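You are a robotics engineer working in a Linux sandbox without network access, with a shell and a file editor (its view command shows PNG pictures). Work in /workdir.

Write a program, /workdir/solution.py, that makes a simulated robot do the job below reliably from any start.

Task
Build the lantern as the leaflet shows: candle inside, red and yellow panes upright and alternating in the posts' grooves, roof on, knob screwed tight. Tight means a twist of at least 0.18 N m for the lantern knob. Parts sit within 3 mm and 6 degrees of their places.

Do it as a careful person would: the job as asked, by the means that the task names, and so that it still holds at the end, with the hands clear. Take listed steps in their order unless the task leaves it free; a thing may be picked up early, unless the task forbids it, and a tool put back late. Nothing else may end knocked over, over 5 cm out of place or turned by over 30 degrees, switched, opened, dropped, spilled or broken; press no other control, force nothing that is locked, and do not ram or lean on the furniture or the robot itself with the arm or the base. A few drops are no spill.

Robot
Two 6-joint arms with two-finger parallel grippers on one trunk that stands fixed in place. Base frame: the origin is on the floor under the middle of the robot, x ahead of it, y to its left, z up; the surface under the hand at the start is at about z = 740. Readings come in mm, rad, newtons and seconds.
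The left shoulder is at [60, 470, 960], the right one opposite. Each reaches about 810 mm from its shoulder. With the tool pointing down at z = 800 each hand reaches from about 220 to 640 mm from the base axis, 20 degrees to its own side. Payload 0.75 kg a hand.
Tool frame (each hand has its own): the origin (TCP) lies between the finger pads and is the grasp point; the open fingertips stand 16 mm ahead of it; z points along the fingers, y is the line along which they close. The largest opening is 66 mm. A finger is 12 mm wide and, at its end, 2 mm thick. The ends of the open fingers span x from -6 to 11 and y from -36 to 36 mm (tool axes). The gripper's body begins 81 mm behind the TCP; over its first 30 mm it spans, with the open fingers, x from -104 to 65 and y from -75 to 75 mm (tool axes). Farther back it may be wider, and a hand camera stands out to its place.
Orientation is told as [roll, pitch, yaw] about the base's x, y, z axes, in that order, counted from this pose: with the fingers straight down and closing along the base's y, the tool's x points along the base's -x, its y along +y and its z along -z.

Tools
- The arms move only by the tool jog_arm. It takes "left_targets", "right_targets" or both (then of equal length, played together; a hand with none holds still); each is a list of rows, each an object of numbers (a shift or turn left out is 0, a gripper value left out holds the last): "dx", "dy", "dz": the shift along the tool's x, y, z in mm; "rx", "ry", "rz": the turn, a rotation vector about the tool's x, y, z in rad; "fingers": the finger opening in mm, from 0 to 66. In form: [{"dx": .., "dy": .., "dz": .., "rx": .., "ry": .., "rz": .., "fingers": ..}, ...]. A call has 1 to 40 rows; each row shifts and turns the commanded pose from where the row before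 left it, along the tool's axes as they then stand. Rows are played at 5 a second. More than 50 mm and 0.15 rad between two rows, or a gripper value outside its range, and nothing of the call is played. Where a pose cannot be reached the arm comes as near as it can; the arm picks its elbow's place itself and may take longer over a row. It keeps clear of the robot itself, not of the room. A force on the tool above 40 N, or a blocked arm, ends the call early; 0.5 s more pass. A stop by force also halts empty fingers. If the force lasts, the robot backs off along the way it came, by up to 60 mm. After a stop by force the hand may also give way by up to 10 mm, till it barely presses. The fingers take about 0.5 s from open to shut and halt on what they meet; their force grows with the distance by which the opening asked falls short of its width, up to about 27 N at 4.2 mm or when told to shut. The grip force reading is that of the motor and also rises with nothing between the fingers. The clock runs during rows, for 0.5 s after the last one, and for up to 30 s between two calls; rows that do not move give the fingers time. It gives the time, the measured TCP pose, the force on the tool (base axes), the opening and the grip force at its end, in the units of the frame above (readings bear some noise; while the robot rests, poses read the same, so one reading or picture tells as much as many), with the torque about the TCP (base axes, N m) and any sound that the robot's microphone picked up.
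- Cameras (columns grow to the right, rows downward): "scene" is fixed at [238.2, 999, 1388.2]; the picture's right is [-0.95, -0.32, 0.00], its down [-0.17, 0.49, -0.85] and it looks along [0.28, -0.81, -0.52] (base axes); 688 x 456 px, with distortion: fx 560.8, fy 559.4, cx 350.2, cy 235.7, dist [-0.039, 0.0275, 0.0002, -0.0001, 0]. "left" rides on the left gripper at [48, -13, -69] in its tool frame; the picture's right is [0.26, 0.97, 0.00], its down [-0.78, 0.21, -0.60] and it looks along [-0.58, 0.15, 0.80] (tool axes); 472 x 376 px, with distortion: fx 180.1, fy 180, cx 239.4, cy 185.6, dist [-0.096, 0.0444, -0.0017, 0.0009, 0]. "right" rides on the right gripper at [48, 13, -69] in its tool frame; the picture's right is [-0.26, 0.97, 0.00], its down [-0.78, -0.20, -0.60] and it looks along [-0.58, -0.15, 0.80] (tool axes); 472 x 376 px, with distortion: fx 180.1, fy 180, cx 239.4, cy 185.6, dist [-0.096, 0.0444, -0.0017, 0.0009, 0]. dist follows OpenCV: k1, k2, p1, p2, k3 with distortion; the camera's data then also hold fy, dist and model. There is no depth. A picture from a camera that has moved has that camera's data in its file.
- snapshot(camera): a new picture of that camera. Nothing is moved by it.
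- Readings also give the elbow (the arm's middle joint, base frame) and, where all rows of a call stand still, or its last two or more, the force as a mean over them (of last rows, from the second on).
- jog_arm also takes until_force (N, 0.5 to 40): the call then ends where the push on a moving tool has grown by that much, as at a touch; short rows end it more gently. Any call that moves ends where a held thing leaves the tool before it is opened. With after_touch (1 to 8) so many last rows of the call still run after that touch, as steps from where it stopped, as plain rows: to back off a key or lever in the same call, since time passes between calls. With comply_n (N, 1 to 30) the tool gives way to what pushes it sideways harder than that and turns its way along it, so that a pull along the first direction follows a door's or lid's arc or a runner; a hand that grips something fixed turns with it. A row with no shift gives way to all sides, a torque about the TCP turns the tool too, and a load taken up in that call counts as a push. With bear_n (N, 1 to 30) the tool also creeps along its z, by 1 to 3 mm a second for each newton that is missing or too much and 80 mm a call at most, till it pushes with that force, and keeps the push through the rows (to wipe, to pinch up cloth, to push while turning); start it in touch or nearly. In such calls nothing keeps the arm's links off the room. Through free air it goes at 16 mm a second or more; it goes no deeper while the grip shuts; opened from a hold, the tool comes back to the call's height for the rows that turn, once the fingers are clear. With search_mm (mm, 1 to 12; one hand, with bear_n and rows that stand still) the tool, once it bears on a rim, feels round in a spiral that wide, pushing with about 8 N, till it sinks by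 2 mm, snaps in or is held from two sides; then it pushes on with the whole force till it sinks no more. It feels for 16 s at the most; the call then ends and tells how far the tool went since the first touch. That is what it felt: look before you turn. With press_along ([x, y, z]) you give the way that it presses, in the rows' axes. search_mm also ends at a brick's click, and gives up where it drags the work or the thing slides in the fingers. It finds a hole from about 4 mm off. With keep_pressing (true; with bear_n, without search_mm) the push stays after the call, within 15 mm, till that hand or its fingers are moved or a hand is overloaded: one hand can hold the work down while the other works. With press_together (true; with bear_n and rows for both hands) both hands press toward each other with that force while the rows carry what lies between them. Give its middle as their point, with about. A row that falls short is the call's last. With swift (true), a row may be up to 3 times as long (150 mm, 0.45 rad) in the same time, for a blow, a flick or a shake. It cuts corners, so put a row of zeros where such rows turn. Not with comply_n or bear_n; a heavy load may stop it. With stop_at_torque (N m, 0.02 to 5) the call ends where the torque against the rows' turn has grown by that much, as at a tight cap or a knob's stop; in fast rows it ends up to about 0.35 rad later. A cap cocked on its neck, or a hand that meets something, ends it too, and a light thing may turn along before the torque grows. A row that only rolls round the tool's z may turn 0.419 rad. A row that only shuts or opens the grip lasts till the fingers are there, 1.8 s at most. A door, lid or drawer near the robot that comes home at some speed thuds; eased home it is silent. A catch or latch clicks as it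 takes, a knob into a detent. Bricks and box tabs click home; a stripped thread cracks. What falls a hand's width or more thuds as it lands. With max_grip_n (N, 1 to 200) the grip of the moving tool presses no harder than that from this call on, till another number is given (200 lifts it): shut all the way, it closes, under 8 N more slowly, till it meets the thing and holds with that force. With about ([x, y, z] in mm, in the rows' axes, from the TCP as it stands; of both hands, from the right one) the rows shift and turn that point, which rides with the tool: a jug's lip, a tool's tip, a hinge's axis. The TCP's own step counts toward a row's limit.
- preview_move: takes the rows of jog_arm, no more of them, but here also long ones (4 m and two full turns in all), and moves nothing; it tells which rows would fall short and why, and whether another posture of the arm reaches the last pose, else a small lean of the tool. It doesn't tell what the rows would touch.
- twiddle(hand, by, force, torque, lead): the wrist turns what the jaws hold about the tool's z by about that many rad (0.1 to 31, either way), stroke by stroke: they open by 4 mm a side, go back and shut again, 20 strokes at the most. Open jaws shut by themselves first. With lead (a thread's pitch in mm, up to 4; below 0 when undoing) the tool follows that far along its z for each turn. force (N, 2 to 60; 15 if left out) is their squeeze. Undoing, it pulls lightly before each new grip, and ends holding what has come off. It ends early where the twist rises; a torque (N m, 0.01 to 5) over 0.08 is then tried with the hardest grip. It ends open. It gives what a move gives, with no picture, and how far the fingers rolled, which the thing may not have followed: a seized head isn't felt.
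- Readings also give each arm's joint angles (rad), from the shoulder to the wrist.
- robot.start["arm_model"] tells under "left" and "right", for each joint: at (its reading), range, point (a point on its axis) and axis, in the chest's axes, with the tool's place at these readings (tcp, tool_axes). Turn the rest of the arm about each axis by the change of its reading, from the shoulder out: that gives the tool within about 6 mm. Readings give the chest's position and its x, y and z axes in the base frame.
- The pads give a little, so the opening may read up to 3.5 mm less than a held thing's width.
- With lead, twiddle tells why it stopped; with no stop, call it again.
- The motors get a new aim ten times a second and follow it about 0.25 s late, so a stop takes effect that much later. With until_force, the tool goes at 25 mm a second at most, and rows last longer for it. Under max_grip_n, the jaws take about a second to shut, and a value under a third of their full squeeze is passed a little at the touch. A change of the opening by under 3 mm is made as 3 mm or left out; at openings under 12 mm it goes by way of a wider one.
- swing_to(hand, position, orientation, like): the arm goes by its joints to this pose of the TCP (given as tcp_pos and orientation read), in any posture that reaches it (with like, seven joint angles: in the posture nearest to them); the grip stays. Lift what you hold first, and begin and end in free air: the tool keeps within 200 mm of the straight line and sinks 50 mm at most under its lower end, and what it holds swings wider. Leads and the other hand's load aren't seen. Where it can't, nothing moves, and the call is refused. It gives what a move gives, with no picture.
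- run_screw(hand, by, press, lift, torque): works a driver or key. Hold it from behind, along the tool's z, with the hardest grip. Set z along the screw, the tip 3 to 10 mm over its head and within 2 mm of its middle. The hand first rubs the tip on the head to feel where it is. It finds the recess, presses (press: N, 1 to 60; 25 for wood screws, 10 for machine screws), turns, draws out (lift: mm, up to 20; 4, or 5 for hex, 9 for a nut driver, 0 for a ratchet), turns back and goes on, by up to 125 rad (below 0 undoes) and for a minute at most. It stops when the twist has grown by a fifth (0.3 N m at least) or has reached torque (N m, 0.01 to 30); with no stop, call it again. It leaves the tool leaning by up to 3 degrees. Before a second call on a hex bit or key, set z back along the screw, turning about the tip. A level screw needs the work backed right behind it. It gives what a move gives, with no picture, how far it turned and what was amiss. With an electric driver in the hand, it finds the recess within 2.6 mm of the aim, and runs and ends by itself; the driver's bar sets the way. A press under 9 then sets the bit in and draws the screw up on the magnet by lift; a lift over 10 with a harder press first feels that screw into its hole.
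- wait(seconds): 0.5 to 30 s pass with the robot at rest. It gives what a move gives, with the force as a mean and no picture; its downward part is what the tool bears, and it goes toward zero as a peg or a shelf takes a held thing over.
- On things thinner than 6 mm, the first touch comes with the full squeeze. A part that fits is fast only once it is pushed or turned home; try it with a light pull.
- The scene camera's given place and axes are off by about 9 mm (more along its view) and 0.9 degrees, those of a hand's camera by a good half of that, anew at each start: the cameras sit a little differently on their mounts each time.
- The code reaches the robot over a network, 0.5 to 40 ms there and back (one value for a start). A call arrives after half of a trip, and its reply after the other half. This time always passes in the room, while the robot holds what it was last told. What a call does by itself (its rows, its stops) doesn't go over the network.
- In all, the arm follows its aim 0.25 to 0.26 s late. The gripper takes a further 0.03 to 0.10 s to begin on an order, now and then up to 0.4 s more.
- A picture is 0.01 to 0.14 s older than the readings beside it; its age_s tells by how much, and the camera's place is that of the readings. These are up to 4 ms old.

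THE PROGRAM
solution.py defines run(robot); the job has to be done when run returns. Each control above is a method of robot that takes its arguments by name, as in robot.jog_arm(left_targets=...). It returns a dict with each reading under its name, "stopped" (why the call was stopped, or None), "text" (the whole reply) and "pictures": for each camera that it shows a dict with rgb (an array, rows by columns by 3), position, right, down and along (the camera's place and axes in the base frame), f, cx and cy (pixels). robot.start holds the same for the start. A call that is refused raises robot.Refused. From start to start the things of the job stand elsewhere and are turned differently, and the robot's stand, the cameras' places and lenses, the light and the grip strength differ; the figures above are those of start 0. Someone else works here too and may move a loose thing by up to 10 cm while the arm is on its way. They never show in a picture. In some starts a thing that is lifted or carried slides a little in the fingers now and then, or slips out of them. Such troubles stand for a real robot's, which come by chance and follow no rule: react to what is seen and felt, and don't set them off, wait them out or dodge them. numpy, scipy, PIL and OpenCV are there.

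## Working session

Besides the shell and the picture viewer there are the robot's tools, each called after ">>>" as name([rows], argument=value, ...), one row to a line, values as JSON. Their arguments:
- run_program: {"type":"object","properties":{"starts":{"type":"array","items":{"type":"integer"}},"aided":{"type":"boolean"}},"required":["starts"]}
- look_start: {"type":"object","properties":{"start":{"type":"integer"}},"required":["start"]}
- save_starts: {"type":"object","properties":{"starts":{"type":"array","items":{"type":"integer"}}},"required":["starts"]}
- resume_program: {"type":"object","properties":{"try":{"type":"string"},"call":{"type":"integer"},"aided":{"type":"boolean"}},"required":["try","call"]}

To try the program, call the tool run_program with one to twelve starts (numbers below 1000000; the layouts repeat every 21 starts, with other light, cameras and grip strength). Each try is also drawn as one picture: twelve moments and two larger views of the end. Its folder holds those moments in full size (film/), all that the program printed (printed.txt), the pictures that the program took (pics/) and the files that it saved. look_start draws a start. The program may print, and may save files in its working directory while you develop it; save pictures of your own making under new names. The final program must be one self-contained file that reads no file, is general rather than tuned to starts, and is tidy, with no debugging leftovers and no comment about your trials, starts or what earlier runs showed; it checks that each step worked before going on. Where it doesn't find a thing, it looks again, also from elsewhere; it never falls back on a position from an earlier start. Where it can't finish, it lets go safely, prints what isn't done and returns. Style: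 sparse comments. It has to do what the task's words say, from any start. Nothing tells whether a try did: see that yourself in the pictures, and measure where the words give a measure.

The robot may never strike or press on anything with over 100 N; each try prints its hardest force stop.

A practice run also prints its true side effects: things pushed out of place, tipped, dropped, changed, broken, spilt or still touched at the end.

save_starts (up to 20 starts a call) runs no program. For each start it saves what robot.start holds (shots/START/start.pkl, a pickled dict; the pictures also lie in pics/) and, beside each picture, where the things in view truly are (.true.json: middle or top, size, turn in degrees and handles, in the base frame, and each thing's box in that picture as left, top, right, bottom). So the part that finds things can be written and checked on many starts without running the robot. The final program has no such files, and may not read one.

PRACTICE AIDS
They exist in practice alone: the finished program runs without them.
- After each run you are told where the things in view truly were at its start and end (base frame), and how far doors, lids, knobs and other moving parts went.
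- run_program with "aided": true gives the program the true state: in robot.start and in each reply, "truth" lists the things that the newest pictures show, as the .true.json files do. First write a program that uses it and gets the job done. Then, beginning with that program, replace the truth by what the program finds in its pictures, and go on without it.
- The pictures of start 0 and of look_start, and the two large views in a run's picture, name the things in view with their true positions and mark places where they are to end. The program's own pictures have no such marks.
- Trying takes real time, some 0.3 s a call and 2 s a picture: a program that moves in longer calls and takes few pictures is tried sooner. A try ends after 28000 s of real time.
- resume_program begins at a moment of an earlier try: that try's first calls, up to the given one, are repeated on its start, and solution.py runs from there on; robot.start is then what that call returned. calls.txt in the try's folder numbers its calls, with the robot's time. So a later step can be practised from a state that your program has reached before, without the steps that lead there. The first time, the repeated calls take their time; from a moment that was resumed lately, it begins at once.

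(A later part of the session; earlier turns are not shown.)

```bash
cd /workdir && cat src/c_vision.py
```

```text
# ---------------------------------------------------------------- pictures

TONE = np.array([[.3, .9, .5], [.4, -.9, .5], [.3, 0, -1]], np.float32)


class View:
    """One picture. T is the camera's pose, free marks the pixels that the fingers do not hide."""

    def __init__(self, picture):
        self.rgb = np.asarray(picture['rgb'])[..., :3]
        self.height, self.width = self.rgb.shape[:2]
        self.f = np.array([picture['f'], picture.get('fy', picture['f'])], float)
        self.centre = np.array([picture['cx'], picture['cy']], float)
        self.dist = np.asarray(picture.get('dist', np.zeros(5)), float)
        u, _, v = np.linalg.svd(np.c_[picture['right'], picture['down'], picture['along']])
        self.told = tf(picture['position'], u @ v)
        self.T = self.told
        pixels = self.rgb.reshape(-1, 3)[::7].astype(float)
        bright = pixels.max(1)
        pale = pixels[(pixels.min(1) > .75 * bright) & (bright >= np.percentile(bright, 70))]
        white = np.median(pale, 0) if len(pale) > 50 else np.full(3, 200.0)
        self.img = (self.rgb / np.maximum(white, 120)).astype(np.float32)
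        self.tone = self.img @ TONE
        self.free = np.ones((self.height, self.width), bool)
        self.blurs, self.outlines, self.camera, self.reading = {}, {}, None, None

    def blurred(self, blur):
        if blur not in self.blurs:
            self.blurs[blur] = cv2.GaussianBlur(self.tone, (0, 0), blur)
        return self.blurs[blur]

    def project(self, X):
        P = apply(inv(self.T), X)
        z = np.maximum(P[..., 2], 1.0)
        x, y = P[..., 0] / z, P[..., 1] / z
        r = np.minimum(x * x + y * y, 4)
        k1, k2, p1, p2, k3 = self.dist
        g = 1 + r * (k1 + r * (k2 + r * k3))
        uv = np.stack([x * g + 2 * p1 * x * y + p2 * (r + 2 * x * x),
                       y * g + p1 * (r + 2 * y * y) + 2 * p2 * x * y], -1)
        return np.where(P[..., 2:] > 10, uv * self.f + self.centre, -1e4)

    def rays(self, uv):
        K = np.array([[self.f[0], 0, self.centre[0]], [0, self.f[1], self.centre[1]], [0, 0, 1]])
        xy = cv2.undistortPointsIter(np.asarray(uv, float).reshape(-1, 1, 2), K, self.dist, None, None, (3, 30, 1e-4))
        return np.c_[xy[:, 0], np.ones(len(xy))] @ self.T[:3, :3].T

    def sees(self, uv):
        u, v = uv[..., 0], uv[..., 1]
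        inside = (u > 3) & (u < self.width - 4) & (v > 3) & (v < self.height - 4)
        return inside & self.free[np.clip(v + .5, 0, self.height - 1).astype(int),
                                  np.clip(u + .5, 0, self.width - 1).astype(int)]

    def hide(self, scene, margin=7):
        us, vs = np.arange(1, self.width, 3), np.arange(1, self.height, 3)
        hit = cast(scene, self.T[:3, 3], self.rays(grid(us, vs)))[0] < 1e8
        mask = cv2.resize(hit.reshape(len(us), -1).T.astype(np.uint8), (self.width, self.height))
        self.free = self.free & (cv2.dilate(mask, np.ones((margin, margin))) == 0)

    def hide_balls(self, B):
        mask = np.zeros(self.free.shape, np.uint8)
        depth = apply(inv(self.T), B[:, :3])[:, 2]
        for uv, z, r in zip(self.project(B[:, :3]), depth, B[:, 3]):
            if z > r and np.abs(uv).max() < 1500:
                cv2.circle(mask, tuple(np.round(uv).astype(int).tolist()), int(1.15 * r / z * self.f[0] + 3), 1, -1)
        self.free = self.free & (mask == 0)

    def sees_past(self, B, X):
        """Which points are in the picture and not in line with one of some balls."""
        to_balls = B[:, :3] - self.T[:3, 3]
        misses = norm(to_balls)[:, None] ** 2 - (to_balls @ unit(X - self.T[:3, 3]).T) ** 2
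        return self.sees(self.project(X)) & (misses > (1.15 * B[:, 3:] + 6) ** 2).all(0)

    def slopes(self, X):
        """Pixels per mm of shift along each room axis: points x 2 x 3."""
        return np.stack([self.project(X + d) - self.project(X - d) for d in np.eye(3) * .01], -1) * 50


def sample(image, uv):
    maps = uv.reshape(len(uv), -1, 2).astype(np.float32)
    parts = [cv2.remap(image, m[..., 0], m[..., 1], cv2.INTER_LINEAR, borderMode=cv2.BORDER_REPLICATE)
             for m in np.array_split(maps, len(maps) // 30000 + 1)]
    return np.concatenate(parts).reshape(uv.shape[:-1] + image.shape[2:])


class Outline:
    """The visible edge points of a shape, with the step in colour that is due across each."""

    def __init__(self, view, shape, T, others=(), gap=2.5):
        eye = view.T[:3, 3]
        origin = (eye - T[:3, 3]) @ T[:3, :3]
        front1, front2 = (((origin - shape.a) * n).sum(1) > 0 for n in (shape.n1, shape.n2))
        edge = np.flatnonzero(np.where(shape.smooth, front1 ^ front2, front1 | front2))
        a, b = unit(shape.a[edge] - origin), unit(shape.b[edge] - origin)
        pixels = norm(a - b) * view.f[0]
        count = np.clip(np.round(pixels / gap), pixels > .8, 80).astype(int)
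        t = (np.arange(count.sum()) - np.repeat(np.cumsum(count) - count, count) + .5) / np.repeat(count, count)
        edge = np.repeat(edge, count)
        near, far = norm(shape.a[edge] - origin), norm(shape.b[edge] - origin)
        t = t * near / (t * near + (1 - t) * far)
        X = shape.a[edge] + t[:, None] * (shape.b[edge] - shape.a[edge])
        keep = view.sees(view.project(apply(T, X)))
        edge, X, t = edge[keep], X[keep], t[keep]
        W = apply(T, X)
        uv, ray = view.project(W), W - eye
        along = unit(shape.b[edge] - shape.a[edge]) @ T[:3, :3].T
        side = unit(np.cross(ray, along)) * norm(ray)[:, None] / view.f[0]
        outward = (shape.n1[edge] + shape.n2[edge]) @ T[:3, :3].T * .03
        hit, colour = cast([(shape, T), *others], eye,
                           np.vstack([ray + outward] + [ray + k * side for k in (.7, -.7, 2, -2)]))
        colour = colour.reshape(5, len(ray), 3)
        step = (colour[1] - colour[2]) @ TONE
        normal = unit(view.project(W + .1 * along) - uv)[:, ::-1] * [-1, 1]
        normal *= np.sign(((view.project(W + side) - uv) * normal).sum(1))[:, None]
        clean = np.nan_to_num(norm(colour[3] - colour[1]) + norm(colour[4] - colour[2]), nan=9) < .25
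        keep = ((1 - hit[:len(ray)]) * norm(ray) < .3) & (np.nan_to_num(norm(step)) > .11)
        self.edge, self.t, self.X, self.uv, self.normal, self.step, self.clean = (
            v[keep] for v in (edge, t, X, uv, normal, step, clean))
        self.found, self.weight = self.uv, np.zeros(len(self.uv))

    def __len__(self):
        return len(self.uv)

    def agreement(self, view, uv, blur, pick=slice(None)):
        """How well the steps show at uv (trials x points x 2), from 0 to 1 for each trial."""
        image = view.blurred(blur)
        normal, step = self.normal[pick] * blur, self.step[pick]
        seen = sample(image, uv + normal) - sample(image, uv - normal)
        along = (seen * unit(step)).sum(-1)
        return (np.clip(along / (.35 * norm(step)), 0, 1) * np.clip(along / (norm(seen) + 1e-6), 0, 1)
                * view.sees(uv)).mean(-1)

    def match(self, view, reach, around=None):
        """Finds each point's step within reach pixels along its normal."""
        around = self.uv if around is None else around
        s = np.arange(-reach - 1.5, reach + 1.51, .5)
        tangent = self.normal[:, ::-1] * [1, -1]
        uv = (around[:, None, None] + s[None, :, None, None] * self.normal[:, None, None]
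              + np.array([-1., 0, 1])[None, None, :, None] * tangent[:, None, None])
        profile = sample(view.tone, uv).mean(2)
        seen, s = profile[:, 3:] - profile[:, :-3], (s[3:] + s[:-3]) / 2
        along = np.einsum('nsc,nc->ns', seen, unit(self.step))
        strength = np.minimum(along, .5 * norm(self.step)[:, None]) * np.clip(along / (norm(seen) + 1e-6), 0, 1)
        peak = (along[:, 1:-1] >= along[:, :-2]) & (along[:, 1:-1] > along[:, 2:])
        score = np.where(peak, strength[:, 1:-1] * (1 - .5 * (s[1:-1] / (reach + .5)) ** 2), 0)
        i, j = np.arange(len(self)), score.argmax(1) + 1
        a, b, c = along[i, j - 1], along[i, j], along[i, j + 1]
        offset = s[j] + .25 * np.clip((a - c) / np.minimum(a - 2 * b + c, -1e-6), -1, 1)
        self.found = around + offset[:, None] * self.normal
        self.weight = np.clip((score[i, j - 1] - .025) / .06, 0, 1) * np.where(self.clean, 1, .3) * view.sees(self.found)

    def misses(self, view, T):
        return ((view.project(apply(T, self.X)) - self.found) * self.normal).sum(1)

    def fit(self, view, T):
        good = (self.weight > 0) & (np.abs(self.misses(view, T)) < 1)
        return np.average(good, weights=np.minimum(norm(self.step), .5) * np.where(self.clean, 1, .4))


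# ---------------------------------------------------------------- what is known

class Belief:
    """One Gaussian over the arms' errors and the poses of all things, in named blocks."""

    def __init__(self):
        self.x, self.P, self.blocks = np.zeros(0), np.zeros((0, 0)), {}

    def reset(self, name, sigma):
        if name not in self.blocks:
            self.blocks[name] = np.arange(len(sigma)) + len(self.x)
            self.x, self.P = np.pad(self.x, (0, len(sigma))), np.pad(self.P, (0, len(sigma)))
        i = self.blocks[name]
        self.x[i] = self.P[i, :] = self.P[:, i] = 0
        self.loosen(name, sigma)

    def loosen(self, name, sigma, basis=None):
        i = self.blocks[name]
        root = np.diag(sigma) if basis is None else basis * sigma
        self.P[np.ix_(i, i)] += root @ root.T

    def __getitem__(self, name):
        return self.x[self.blocks[name]]

    def slopes(self, pose, names):
        """The twist of pose() per unit of each state."""
        J, start = np.zeros((6, len(self.x))), pose()
        for i in np.concatenate([self.blocks[n] for n in names]):
            if self.P[i, i] > 0:
                self.x[i] += 1e-5
                moved = pose()
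                self.x[i] -= 1e-5
                S = moved[:3, :3] @ start[:3, :3].T
                J[:, i] = np.r_[moved[:3, 3] - start[:3, 3], S[2, 1], S[0, 2], S[1, 0]] * 1e5
        return J


class Body:
    """A thing whose pose is that of its holder (None for the room), a seat on it and a small unknown rest."""

    def __init__(self, belief, name, shape):
        self.belief, self.name, self.shape = belief, name, shape
        self.holder = self.seat = self.grasp = None
        self.fit, self.points, self.missing = 0.0, 0, False

    def put(self, holder, seat, sigma=np.zeros(6)):
        self.holder, self.seat = holder, seat
        self.belief.reset(self.name, sigma)

    def loosen(self, sigma, frame):
        """Adds doubt along and about the axes of a frame in the room."""
        F = inv(self.pose()) @ frame
        R = F[:3, :3]
        self.belief.loosen(self.name, sigma, np.block([[R, np.cross(F[:3, 3], R.T).T], [np.zeros((3, 3)), R]]))

    def middle(self):
        return apply(self.pose(), self.shape.middle)

    def root(self):
        """The body that bears this one and is itself in a hand or on the table."""
        return self.holder.root() if isinstance(self.holder, Body) else self

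    def local(self):
        d = self.belief[self.name]
        return self.seat @ tf(d[:3], mat(d[3:]))

    def pose(self):
        return self.local() if self.holder is None else self.holder.pose() @ self.local()

    def names(self):
        return [self.name] + ([] if self.holder is None else self.holder.names())

    def seen(self, fit=.6, points=12):
        return self.fit >= fit and self.points >= points


def relative_slopes(belief, camera, body, camera_slopes):
    """Twist of the body against the camera, about the body's origin, per unit of each state."""
    J = belief.slopes(body.pose, body.names()) - camera_slopes
    J[:3] -= np.cross(camera_slopes[3:].T, body.pose()[:3, 3] - camera.pose()[:3, 3]).T
    return J


def twist_slopes(view, T, X, pivot=None):
    """Pixels per unit of twist of the pose T about its origin or a pivot: points x 2 x 6."""
    W = apply(T, X)
    A = view.slopes(W)
    return np.concatenate([A, np.cross((W - (T[:3, 3] if pivot is None else pivot))[:, None], A)], 2)


def search(parts, spread, effort=1.0):
    """The (score, twist) that lays some (view, outline, slopes) best on their pictures; spread is its covariance."""
    total = sum(len(outline) for _, outline, _ in parts)
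    pick = slice(None, None, total // 120 + 1)
    values, vectors = np.linalg.eigh(spread)
    root = vectors * np.sqrt(np.maximum(values, 0))
    Bs = [A[pick] @ root for _, _, A in parts]
    B = np.concatenate(Bs)
    sharpness = np.einsum('nck,ncl->kl', B, B) / len(B)
    rng = np.random.default_rng(0)
    mean, cov = np.zeros(6), np.eye(6) * 1.4
    for count, blur in ((2500, 2.2), (700, 1.7), (400, 1.3), (300, 1.0)):
        trials = np.vstack([mean, rng.multivariate_normal(mean, cov, int(count * effort))])
        score = sum(outline.agreement(view, outline.uv[pick] + np.moveaxis(B @ trials.T, 2, 0), blur, pick) * len(outline)
                    for (view, outline, _), B in zip(parts, Bs)) / total
        order = np.argsort(.004 * (trials ** 2).sum(1) - score)
        mean = trials[order[0]]
        near = trials[order[:int(25 * effort ** .5)]] - mean
        cov = np.linalg.inv(np.linalg.inv(near.T @ near / len(near) + np.eye(6) * 1e-3) + sharpness / (1.5 * blur) ** 2)
    return score[order[0]], root @ mean


def absorb(belief, view, camera, bodies, backdrop):
    """Updates the belief with the edges of the bodies in one picture, leaving out those that do not fit."""
    x0, bodies = belief.x.copy(), list(bodies)
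    while bodies:
        belief.x = x0.copy()
        H, outlines = fit_edges(belief, view, camera, bodies, backdrop)
        for body in bodies:
            outline = outlines.get(body)
            body.points = len(outline) if outline else 0
            body.fit = outline.fit(view, body.pose()) if outline else 0.0
        bad = [b for b in outlines if b.fit < .45]
        if not bad:
            P = np.linalg.solve(np.eye(len(H)) + belief.P @ H, belief.P)
            belief.P = (P + P.T) / 2
            view.outlines = outlines
            return
        worst = min(b.fit for b in bad)
        bodies = [b for b in outlines if b.fit >= min(.45, worst + .15)]
    belief.x = x0
    view.T = camera.pose()


def fit_edges(belief, view, camera, bodies, backdrop):
    x0, n = belief.x.copy(), len(belief.x)
    H, outlines = np.zeros((n, n)), {}
    for stage in range(3):
        view.T = camera.pose()
        scene = {b: (b.shape, b.pose()) for b in [*backdrop, *bodies]}
        camera_slopes = belief.slopes(camera.pose, camera.names())
        outlines, slopes = {}, {}
        for body in bodies:
            outline = Outline(view, *scene[body], [v for b, v in scene.items() if b is not body])
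            if len(outline) < 8:
                continue
            J = relative_slopes(belief, camera, body, camera_slopes)
            around, reach = None, (3, 2.5, 1.5)[stage]
            if stage == 0:
                A, spread = twist_slopes(view, body.pose(), outline.X), J @ belief.P @ J.T
                if np.einsum('nck,kl,ncl->', A, spread, A) / len(A) > 1.5 ** 2:
                    around = outline.uv + A @ search([(view, outline, A)], spread)[1]
            outline.match(view, reach, around)
            outlines[body], slopes[body] = outline, J
        for step in range(3):
            H, g = np.zeros((n, n)), np.zeros(n)
            for body, outline in outlines.items():
                T = body.pose()
                A = np.einsum('nc,nck->nk', outline.normal, twist_slopes(view, T, outline.X))
                miss = outline.misses(view, T)
                # The points of one edge share much of their error.
                w = outline.weight / (.3 ** 2 + .2 ** 2 * np.bincount(outline.edge)[outline.edge])
                if stage or step:
                    w = w / (1 + (miss / (1.5, .8, .5)[stage]) ** 2)
                H += slopes[body].T @ (A.T @ (w[:, None] * A)) @ slopes[body]
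                g += slopes[body].T @ (A.T @ (w * miss))
            belief.x = x0 + np.linalg.solve(np.eye(n) + belief.P @ H, belief.P @ (H @ (belief.x - x0) - g))
            view.T = camera.pose()
    return H, outlines
```

```bash
cd /workdir && cat src/d_arm.py src/e_space.py
```

```text
# ---------------------------------------------------------------- the arms

UPPER_ARM, FOREARM, HAND = np.array([59.55, 0, 300.0]), 300.0, 199.7
FRICTION = np.array([3.3, 11, 7, 1.5, 1.5, 5]) * 1e-3
JITTER = np.array([1.2, 1.5, 1.8, 2.5, 2.5, 2.5]) * 1e-3
LOW = np.array([-3.0, -1.7, .3, -3.0, .1, -2.95])
HIGH = np.array([3.0, 1.205, 2.9, 3.0, 2.14, 2.95])
PINCH = np.array([3.5, 0, 10])


def within_limits(q):
    return ((q > LOW) & (q < HIGH)).all()


def balls(lo, hi, r):
    """Rows of x, y, z and radius that fill a box."""
    counts = np.ceil((np.subtract(hi, lo) - 2 * r) / (1.4 * r) - .01).astype(int) + 1
    X = grid(*[np.linspace(a + r, b - r, n) if n > 1 else [(a + b) / 2] for a, b, n in zip(lo, hi, counts)])
    return np.c_[X, np.full(len(X), r)]


def finger_balls(z):
    x0, x1, y0, y1 = (np.interp(z, (-85, -48, -14, 16), v) for v in (
        (-26, -26, -12, -1.4), (36, 26, 14.4, 8.5), (0, 5, 3, 0), (26, 31, 14.8, 2.4)))
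    r = (y1 - y0) / 2
    return [(x, y0 + r, z, r) for x in np.linspace(x0 + r, x1 - r, 3)]


FINGER_BALLS = np.vstack([finger_balls(z) for z in (14.5, 9, 2, -7, -18, -31, -46, -66)])
HAND_BALLS = np.vstack([
    balls((-31, -78, -103), (38, 78, -78), 12.5), balls((-36, -30, -205), (33, 30, -100), 30),
    balls((-109, -27, -138), (-50, 27, -78), 14), balls((34, -26, -90), (68, 26, -59), 12), (0, 0, -HAND, 48)])


def hand_balls(opening):
    finger = FINGER_BALLS + [0, opening / 2, 0, 0]
    return np.vstack([finger, finger * [1, -1, 1, 1], HAND_BALLS])


class Camera:
    """A camera on a hand or in the room, with the unknown error of its mount."""

    def __init__(self, belief, name, arm, told, sigma):
        self.belief, self.name, self.arm, self.mount = belief, name, arm, told
        belief.reset(name + ' camera', sigma)

    def pose(self):
        d = self.belief[self.name + ' camera']
        T = self.mount @ tf(d[:3], mat(d[3:]))
        return T if self.arm is None else self.arm.pose() @ T

    def names(self):
        return [self.name + ' camera'] + ([] if self.arm is None else self.arm.names())


class Arm:
    """One arm. Joint vectors are readings; poses are true ones, as far as the belief knows them."""

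    def __init__(self, robot, belief, name):
        self.robot, self.belief, self.name = robot, belief, name
        self.side = 1 if name == 'left' else -1
        self.signs = np.array([-self.side, 1, 1, -self.side, 1, -self.side])
        model, chest = robot.start['arm_model'][name], robot.start['chest position']
        self.shoulder = np.round(np.add(model['point'][1], chest))
        belief.reset(name + ' zeros', [.02, .012, .012, .06, .05, .06])
        belief.reset(name + ' stand', [9, 7, 4, .004, .004])
        self.command, self.lag, self.way = None, np.zeros((2, 6)), np.zeros(6)
        self.read(robot.start)
        told = View(robot.start['pictures'][name]).told
        self.camera = Camera(belief, name, self, inv(self.chain(self.q)) @ told, [4, 4, 8, .008, .008, .008])
        self.tips = {side: Body(belief, f'{name} finger {side}', FINGERTIPS[side]) for side in (1, -1)}

    def chain(self, q):
        upper = rz(q[0]) @ ry(q[1])
        fore = upper @ ry(q[2])
        R = fore @ rz(q[3]) @ ry(q[4]) @ rz(q[5])
        return tf(self.shoulder + upper @ UPPER_ARM + fore[:, 2] * FOREARM + R[:, 2] * HAND, R)

    def unchain(self, T):
        """The joint angles for a tool pose, or a stack of them, with the elbow up; NaN out of reach."""
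        x, y, z = (T[..., :3, 3] - T[..., :3, 2] * HAND - self.shoulder).T
        upper, crook = norm(UPPER_ARM), np.arctan2(UPPER_ARM[0], UPPER_ARM[2])
        cos = (x * x + y * y + z * z - upper ** 2 - FOREARM ** 2) / (2 * upper * FOREARM)
        bend, pan = np.arccos(np.where(cos > 1, np.nan, cos)), np.arctan2(y, x)
        slant = np.arctan2(np.hypot(x, y), z) + np.arctan2(upper * np.sin(bend), FOREARM + upper * np.cos(bend))
        X, Y, Z = T[..., 0, :3].T, T[..., 1, :3].T, T[..., 2, :3].T
        X, Y = X * np.cos(pan) + Y * np.sin(pan), Y * np.cos(pan) - X * np.sin(pan)
        X, Z = X * np.cos(slant) - Z * np.sin(slant), Z * np.cos(slant) + X * np.sin(slant)
        return np.array([pan, slant - bend - crook, bend + crook, np.arctan2(Y[2], X[2]),
                         np.arctan2(np.hypot(X[2], Y[2]), Z[2]), np.arctan2(Z[1], -Z[0])]).T

    def stand(self):
        d = self.belief[self.name + ' stand']
        return tf(self.shoulder + d[:3], rx(d[3]) @ ry(d[4])) @ tf(-self.shoulder)

    def pose_at(self, q):
        return self.stand() @ self.chain(q + self.belief[self.name + ' zeros'] + self.belief[self.name + ' jitter'])

    def pose(self):
        return self.pose_at(self.q)

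    def names(self):
        return [self.name + part for part in (' zeros', ' stand', ' jitter')]

    def solve(self, T):
        """The readings at which the tool truly has the pose T."""
        return self.unchain(inv(self.stand()) @ T) - self.belief[self.name + ' zeros'] - self.belief[self.name + ' jitter']

    def joints_for(self, T):
        q = self.solve(T)
        if not within_limits(q):
            raise Trouble(f'the {self.name} arm cannot reach a pose')
        return q

    def balls(self, q, T, opening, load=()):
        """The arm as balls in the room, with the points of a load given in the tool's frame."""
        B = np.vstack([hand_balls(opening), np.c_[np.reshape(load, (-1, 3)), np.zeros(len(load))]])
        elbow = self.shoulder + rz(q[0]) @ ry(q[1]) @ UPPER_ARM
        links = np.vstack([np.linspace(self.shoulder, elbow, 6), np.linspace(elbow, apply(T, (0, 0, -HAND)), 8)[1:-1]])
        return np.vstack([np.c_[apply(T, B[:, :3]), B[:, 3]], np.c_[links, np.full(len(links), 45)]])

    def read(self, reply):
        q = np.array(reply[self.name + '_joint angles'], float)[[0, 1, 3, 4, 5, 6]] * self.signs
        roll, pitch, yaw = reply[self.name + '_orientation']
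        other = self.unchain(tf(reply[self.name + '_tcp_pos'], rz(yaw) @ ry(pitch) @ rx(roll) @ DOWN))
        self.q = (q + other) / 2 if np.abs(other - q).max() < .008 else q
        self.opening = reply[self.name + '_grip_width']
        self.reply = reply
        self.belief.reset(self.name + ' jitter', JITTER)

    def sag(self, q):
        """How far each joint's aim has to lead for the arm's own weight."""
        upper, fore = np.sin(q[1] + .2), np.sin(q[1] + q[2])
        forearm = rz(q[0]) @ ry(q[1] + q[2])
        load = np.cross(self.chain(q)[:3, 2], -UP)
        pitch, roll, wrist = load @ forearm[:, 1], load @ forearm[:, 2], load @ (forearm @ rz(q[3]))[:, 1]
        return -1e-3 * np.array([0, 14 * upper + 8 * fore + 3 * pitch, 13 * fore + 2 * pitch, 6 * roll, 6 * wrist, 0])

    def aim_for(self, q, way):
        lag = np.where(way > 0, self.lag[0], np.where(way < 0, self.lag[1], self.lag.mean(0)))
        return q + self.sag(q) + way * FRICTION + lag

    def take_over(self):
        """At the start and after a stop, gives the arm an aim that is known, close to where it stands."""
        if self.command is not None:
            return
        self.command = self.q + self.sag(self.q)
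        T = self.chain(self.command)
        like = np.insert(self.command * self.signs, 2, 0)
        with suppress(self.robot.Refused):
            self.read(self.robot.swing_to(
                hand=self.name, position=T[:3, 3].tolist(), like=like.tolist(),
                orientation=Rotation.from_matrix(T[:3, :3] @ DOWN).as_euler('xyz').tolist()))

    def send(self, aims, fingers=None, **options):
        """Plays a list of joint aims. Returns why it was stopped, if it was."""
        self.take_over()
        rows, last = [], self.command
        for aim in aims:
            A, B = self.chain(last), self.chain(aim)
            d = twist(A, B)
            count = int(max(norm(d[:3]) / 46, norm(d[3:]) / .14)) + 1
            for k in range(count):
                step = inv(self.chain(last + (aim - last) * k / count)) @ self.chain(last + (aim - last) * (k + 1) / count)
                rows.append(dict(zip(('dx', 'dy', 'dz', 'rx', 'ry', 'rz'), np.r_[step[:3, 3], rv(step[:3, :3])].tolist())))
            last = aim
        if fingers is not None:
            rows[0]['fingers'] = float(fingers)
        self.command = last
        return self.play(rows, **options)

    def play(self, rows, **options):
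        for k in range(0, len(rows), 40):
            reply = self.robot.jog_arm(**{self.name + '_targets': rows[k:k + 40]}, **options)
            self.read(reply)
            if reply['stopped'] or 'out of reach' in reply['text']:
                self.command = None
                return reply['stopped'] or 'out of reach'
        return None

    def roll(self, angle, step, **options):
        """Turns the hand about its own axis and nothing else."""
        self.take_over()
        count = int(abs(angle) / step) + 1
        self.command = self.command + [0, 0, 0, 0, 0, angle]
        self.way[5] = np.sign(angle)
        return self.play([{'rz': float(angle / count)}] * count, **options)

    def follow(self, path, fingers=None, learn=.3, **options):
        """Goes through a list of joint vectors, one a row, leading each joint by its friction."""
        aims, last, way = [], self.q, np.zeros(6)
        for k, q in enumerate(path):
            ahead = path[min(k + 1, len(path) - 1)] - last
            moving = np.abs(ahead) > 1.2e-3
            way = np.where(moving, np.sign(ahead), way)
            last = np.where(moving, q, last)
            aims.append(self.aim_for(q, way))
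        start, self.way = self.q, way
        stopped = self.send(aims, fingers, **options)
        if learn and not stopped:
            miss = np.clip(path[-1] - self.q, -.01, .01) * (np.abs(self.q - start) > 3e-3)
            self.lag += learn * miss * np.array([way > 0, way < 0])
        return stopped

    def move(self, poses, step=30, **options):
        """Goes straight from pose to pose, slowing down at the last."""
        line = [self.pose()]
        for T in poses:
            start, d = line[-1], twist(line[-1], T)
            count = int(max(norm(d[:3]) / step, norm(d[3:]) / .13)) + 1
            line += [between(start, T, (k + 1) / count) for k in range(count)]
        line[-1:] = [between(*line[-2:], share) for share in (.7, .92, 1)]
        path = self.joints_for(np.array(line[1:]))
        if np.abs(np.diff([self.q, *path], axis=0)).max() > .6:
            raise Trouble(f'the wrist of the {self.name} arm would flip')
        return self.follow(path, **options)

    def settle(self, T, point=(0, 0, 0), within=1.0, tries=5, height=2.0):
        """Nudges the tool until its point lies within so many mm, sideways, of where the pose T has it."""
        self.take_over()
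        goal = self.joints_for(T)
        for _ in range(tries):
            miss = apply(self.pose_at(goal), point) - apply(self.pose(), point)
            gap = goal - self.q
            if norm(miss[:2]) < within and abs(miss[2]) < height and np.abs(gap).max() < .012:
                return True
            way = np.sign(gap) * (np.abs(gap) > np.array([1, 2, 2.5, 1.5, 2, 5]) * 1e-3)
            aim = np.where(way == 0, self.command,
                           np.where(way == self.way, self.command + .8 * gap, self.aim_for(goal - .2 * gap, way)))
            self.way = np.where(way == 0, self.way, way)
            if self.send([aim]):
                break
        return False

    def grip(self, opening):
        self.take_over()
        return self.send([self.command] * 3, opening)

    def torque(self):
        return self.reply[self.name + '_moment'][2]
# ---------------------------------------------------------------- keeping clear

def strain(q):
    """How awkward a posture is: stretched out, or near a wrist's limit or dead point."""
    _, shoulder, elbow, swivel, pitch, roll = q.T
    excess = [shoulder - .9, 8 * (shoulder - 1.11), .95 - elbow, .7 - pitch, 3 * (.35 - pitch), pitch - 1.65, abs(roll) - 2.5]
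    cost = ((np.maximum(excess, 0) / .3) ** 2).sum(0)
    fine = ((q > [-2, -1.5, .45, -2.4, .2, -2.82]) & (q < [2, 1.175, 2.75, 2.4, 2, 2.82])).all(-1)
    return np.where(fine, cost + (swivel / 1.8) ** 2 + (roll / 4) ** 2, np.inf)


def station(T):
    """A tool pose as the wrist's place and three angles."""
    return np.r_[apply(T, (0, 0, -HAND)), lean_of(T)]


def station_pose(s):
    return leaning(s[:3], *s[3:]) @ lift(HAND)


def steps(a, b):
    return np.linspace(a, b, int(np.abs((b - a) / [.04, .04, .05, .08, .08, .12]).max()) + 2)[1:]


class Space:
    """The things round one arm, as they stand now."""

    def __init__(self, cell, arm, ignore=(), alone=False):
        self.arm = arm
        wall = np.array([[-1, 0, 0], UP]), np.array([-240, TABLE_Z + ROD_TOP] if cell.span is None else [-cell.wall(), 1150])
        planes = [(UP[None], np.array([TABLE_Z])), wall]
        planes += [(solid.normals, solid.offsets) for solid in STAND.solids]
        other = cell.other(arm)
        for body in cell.placed():
            T = body.pose()
            if body.root().holder is not arm and body.root() not in ignore and body not in ignore:
                for solid in body.shape.solids:
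                    normals = solid.normals @ T[:3, :3].T
                    planes.append((normals, solid.offsets + normals @ T[:3, 3]))
        self.normals, self.offsets = (np.concatenate(v) for v in zip(*planes))
        self.starts = np.cumsum([0] + [len(offsets) for _, offsets in planes[:-1]])
        self.other = None if alone else other.balls(other.q, other.pose(), other.opening)

    def gaps(self, B):
        gaps = np.maximum.reduceat(self.normals @ B[:, :3].T - self.offsets[:, None], self.starts).min(0)
        if self.other is not None:
            gaps = np.minimum(gaps, (cdist(B[:, :3], self.other[:, :3]) - self.other[:, 3]).min(1))
        return gaps - B[:, 3]

    def tightness(self, postures, poses, opening, wish=14):
        room = np.inf
        for q, T in zip(postures, poses):
            B = self.arm.balls(q, T, opening)
            gaps = self.gaps(B)
            if gaps.min() < .5:
                return np.inf
            room = min(room, gaps[B[:, 3] > 8].min())
        return (1.5 * max(1 - room / wish, 0)) ** 2

    def ranked(self, ways, opening, extra=0.0, limit=np.inf):
        """Yields (cost, index), easiest first, for those ways (a few poses each) that the hand can pass."""
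        postures = self.arm.solve(ways.reshape(-1, 4, 4))
        costs = strain(postures).reshape(ways.shape[:2]).max(1) + extra
        postures = postures.reshape(*ways.shape[:2], 6)
        smooth = np.abs(np.diff(postures, axis=1)).max((1, 2)) < 1.2
        queue = sorted((costs[k], k, False) for k in np.flatnonzero(smooth & (costs < limit)))
        while queue and queue[0][0] < limit:
            cost, k, checked = heappop(queue)
            if checked:
                yield cost, k
            else:
                heappush(queue, (cost + self.tightness(postures[k], ways[k], opening), k, True))


class Route:
    """The search for a free way between two postures. On a level way the tool keeps its tilt."""

    def __init__(self, space, opening, load, level=False):
        self.space, self.arm, self.opening, self.load, self.level = space, space.arm, opening, load, level

    def balls(self, q):
        return self.arm.balls(q, self.arm.pose_at(q), self.opening, self.load)

    def room(self, q):
        return self.space.gaps(self.balls(q)).min()

    def free(self, way, *ends):
        """Whether the way gains room as it leaves its ends, and keeps it."""
        ends = [(self.balls(q), self.room(q)) for q in ends]
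        for q in [*way[::4], *way]:
            B = self.balls(q)
            due = min(14, *[room - 1.5 + .15 * norm(B[:, :3] - end[:, :3]).max() for end, room in ends])
            if self.space.gaps(B).min() < due:
                return False
        return True

    def rungs_above(self, q, longest):
        """Postures a little higher than q, the best first; drawn inward where the arm's reach ends."""
        s = station(self.arm.pose_at(q))
        out = s[:3] - self.arm.shoulder + 20 * UP
        for side in [np.zeros(2), *ring(8, 8)]:
            xy = (out[:2] + side) * min(np.sqrt(longest ** 2 - out[2] ** 2) / norm(out[:2] + side), 1)
            exact = self.arm.solve(station_pose(np.r_[self.arm.shoulder + [*xy, out[2]], s[3:]]))
            rung = np.clip(exact, LOW + .02, HIGH - .02)
            if np.abs(rung - q).max() < .5 and not (self.level and norm(rung - exact) > 0):
                yield rung, .1 * norm(side)
        if not self.level:
            for bend in (0, .04):
                yield q + [0, -.035 - bend / 2, bend, 0, 0, 0], 1.0

    def ladder(self, q):
        """Postures above one another that give way to things, and the heights of their wrists."""
        wrist = station(self.arm.pose_at(q))[:3] - self.arm.shoulder
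        rungs, heights, least = [q], [wrist[2]], min(self.room(q) - 1.5, 6)
        while heights[-1] < 400 and len(rungs) < 40:
            most, best = least, None
            for q, cost in self.rungs_above(rungs[-1], max(585, norm(wrist))):
                room = min(self.room(q), self.room((q + rungs[-1]) / 2) + 1, 16) - cost
                if room > most:
                    most, best = room, q
                if most >= 15:
                    break
            if best is None:
                break
            rungs.append(best)
            heights.append(max(heights[-1], station(self.arm.pose_at(best))[2] - self.arm.shoulder[2]))
        return rungs, heights

    def bridge(self, a, b, detour):
        if not self.level:
            middle = np.clip((a + b) / 2 + detour * [.2, .2, .25, .5, .4, .3], LOW + .15, HIGH - .15)
            return np.vstack([steps(a, middle), steps(middle, b)])
        A, B = station(self.arm.pose_at(a)), station(self.arm.pose_at(b))
        B[3] = A[3] + min(wrap(B[3] - A[3]) + np.array([-2, 0, 2]) * np.pi,
                          key=lambda spin: abs(spin + (b - a) @ [-1, 0, 0, .5, 0, 1]))
        t = np.linspace(0, 1, int(norm((B - A) / [15, 15, 15, .05, .05, .05])) + 8)[1:, None]
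        S = A + t * (B - A) + np.sin(np.pi * t) * detour * [70, 70, 0, .5, 0, 0]
        way = self.arm.solve(np.array([station_pose(s) for s in S]))
        return way if within_limits(way) and np.abs(np.diff([a, *way, b], axis=0)).max() < .3 else None

    def find(self, start, goal, attempts):
        (up, ups), (down, downs) = self.ladder(start), self.ladder(goal)
        rng, floor = np.random.default_rng(0), max(ups[0], downs[0])
        heights = [-np.inf, min(ups[0], downs[0]) + 60, *np.arange(floor, max(ups[-1], downs[-1]) + 40, 40)]
        for attempt in range(attempts):
            height = heights[attempt % len(heights)]
            i, j = min(np.searchsorted(ups, height), len(up) - 1), min(np.searchsorted(downs, height), len(down) - 1)
            bridge = self.bridge(up[i], down[j], rng.normal(0, min(attempt // len(heights) / 4, 1.3), 6))
            if bridge is not None and self.free(bridge, up[i], down[j]):
                return np.array([*up[:i + 1], *bridge, *down[:j][::-1]])
        return None

    def pace(self, way):
        """Spreads a way over rows, slower near things and at its ends."""
        B = np.array([self.balls(q) for q in way])
        length = norm(np.diff(B[..., :3], axis=0)).max(1)
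        gone = np.cumsum(length) - length / 2
        room = np.array([self.space.gaps(b).min() for b in B])
        speed = np.minimum(.4 * (room[1:] + room[:-1]), 8 + .5 * np.minimum(2 * gone, length.sum() - gone))
        rows = np.maximum(length / np.clip(speed, 9, 25 if self.level else 46), norm(np.diff(way, axis=0)) / .14)
        clock = np.r_[0, np.cumsum(rows + 1e-6)]
        return np.array([np.interp(np.linspace(0, clock[-1], int(clock[-1]) + 2)[1:], clock, q) for q in way.T]).T
```

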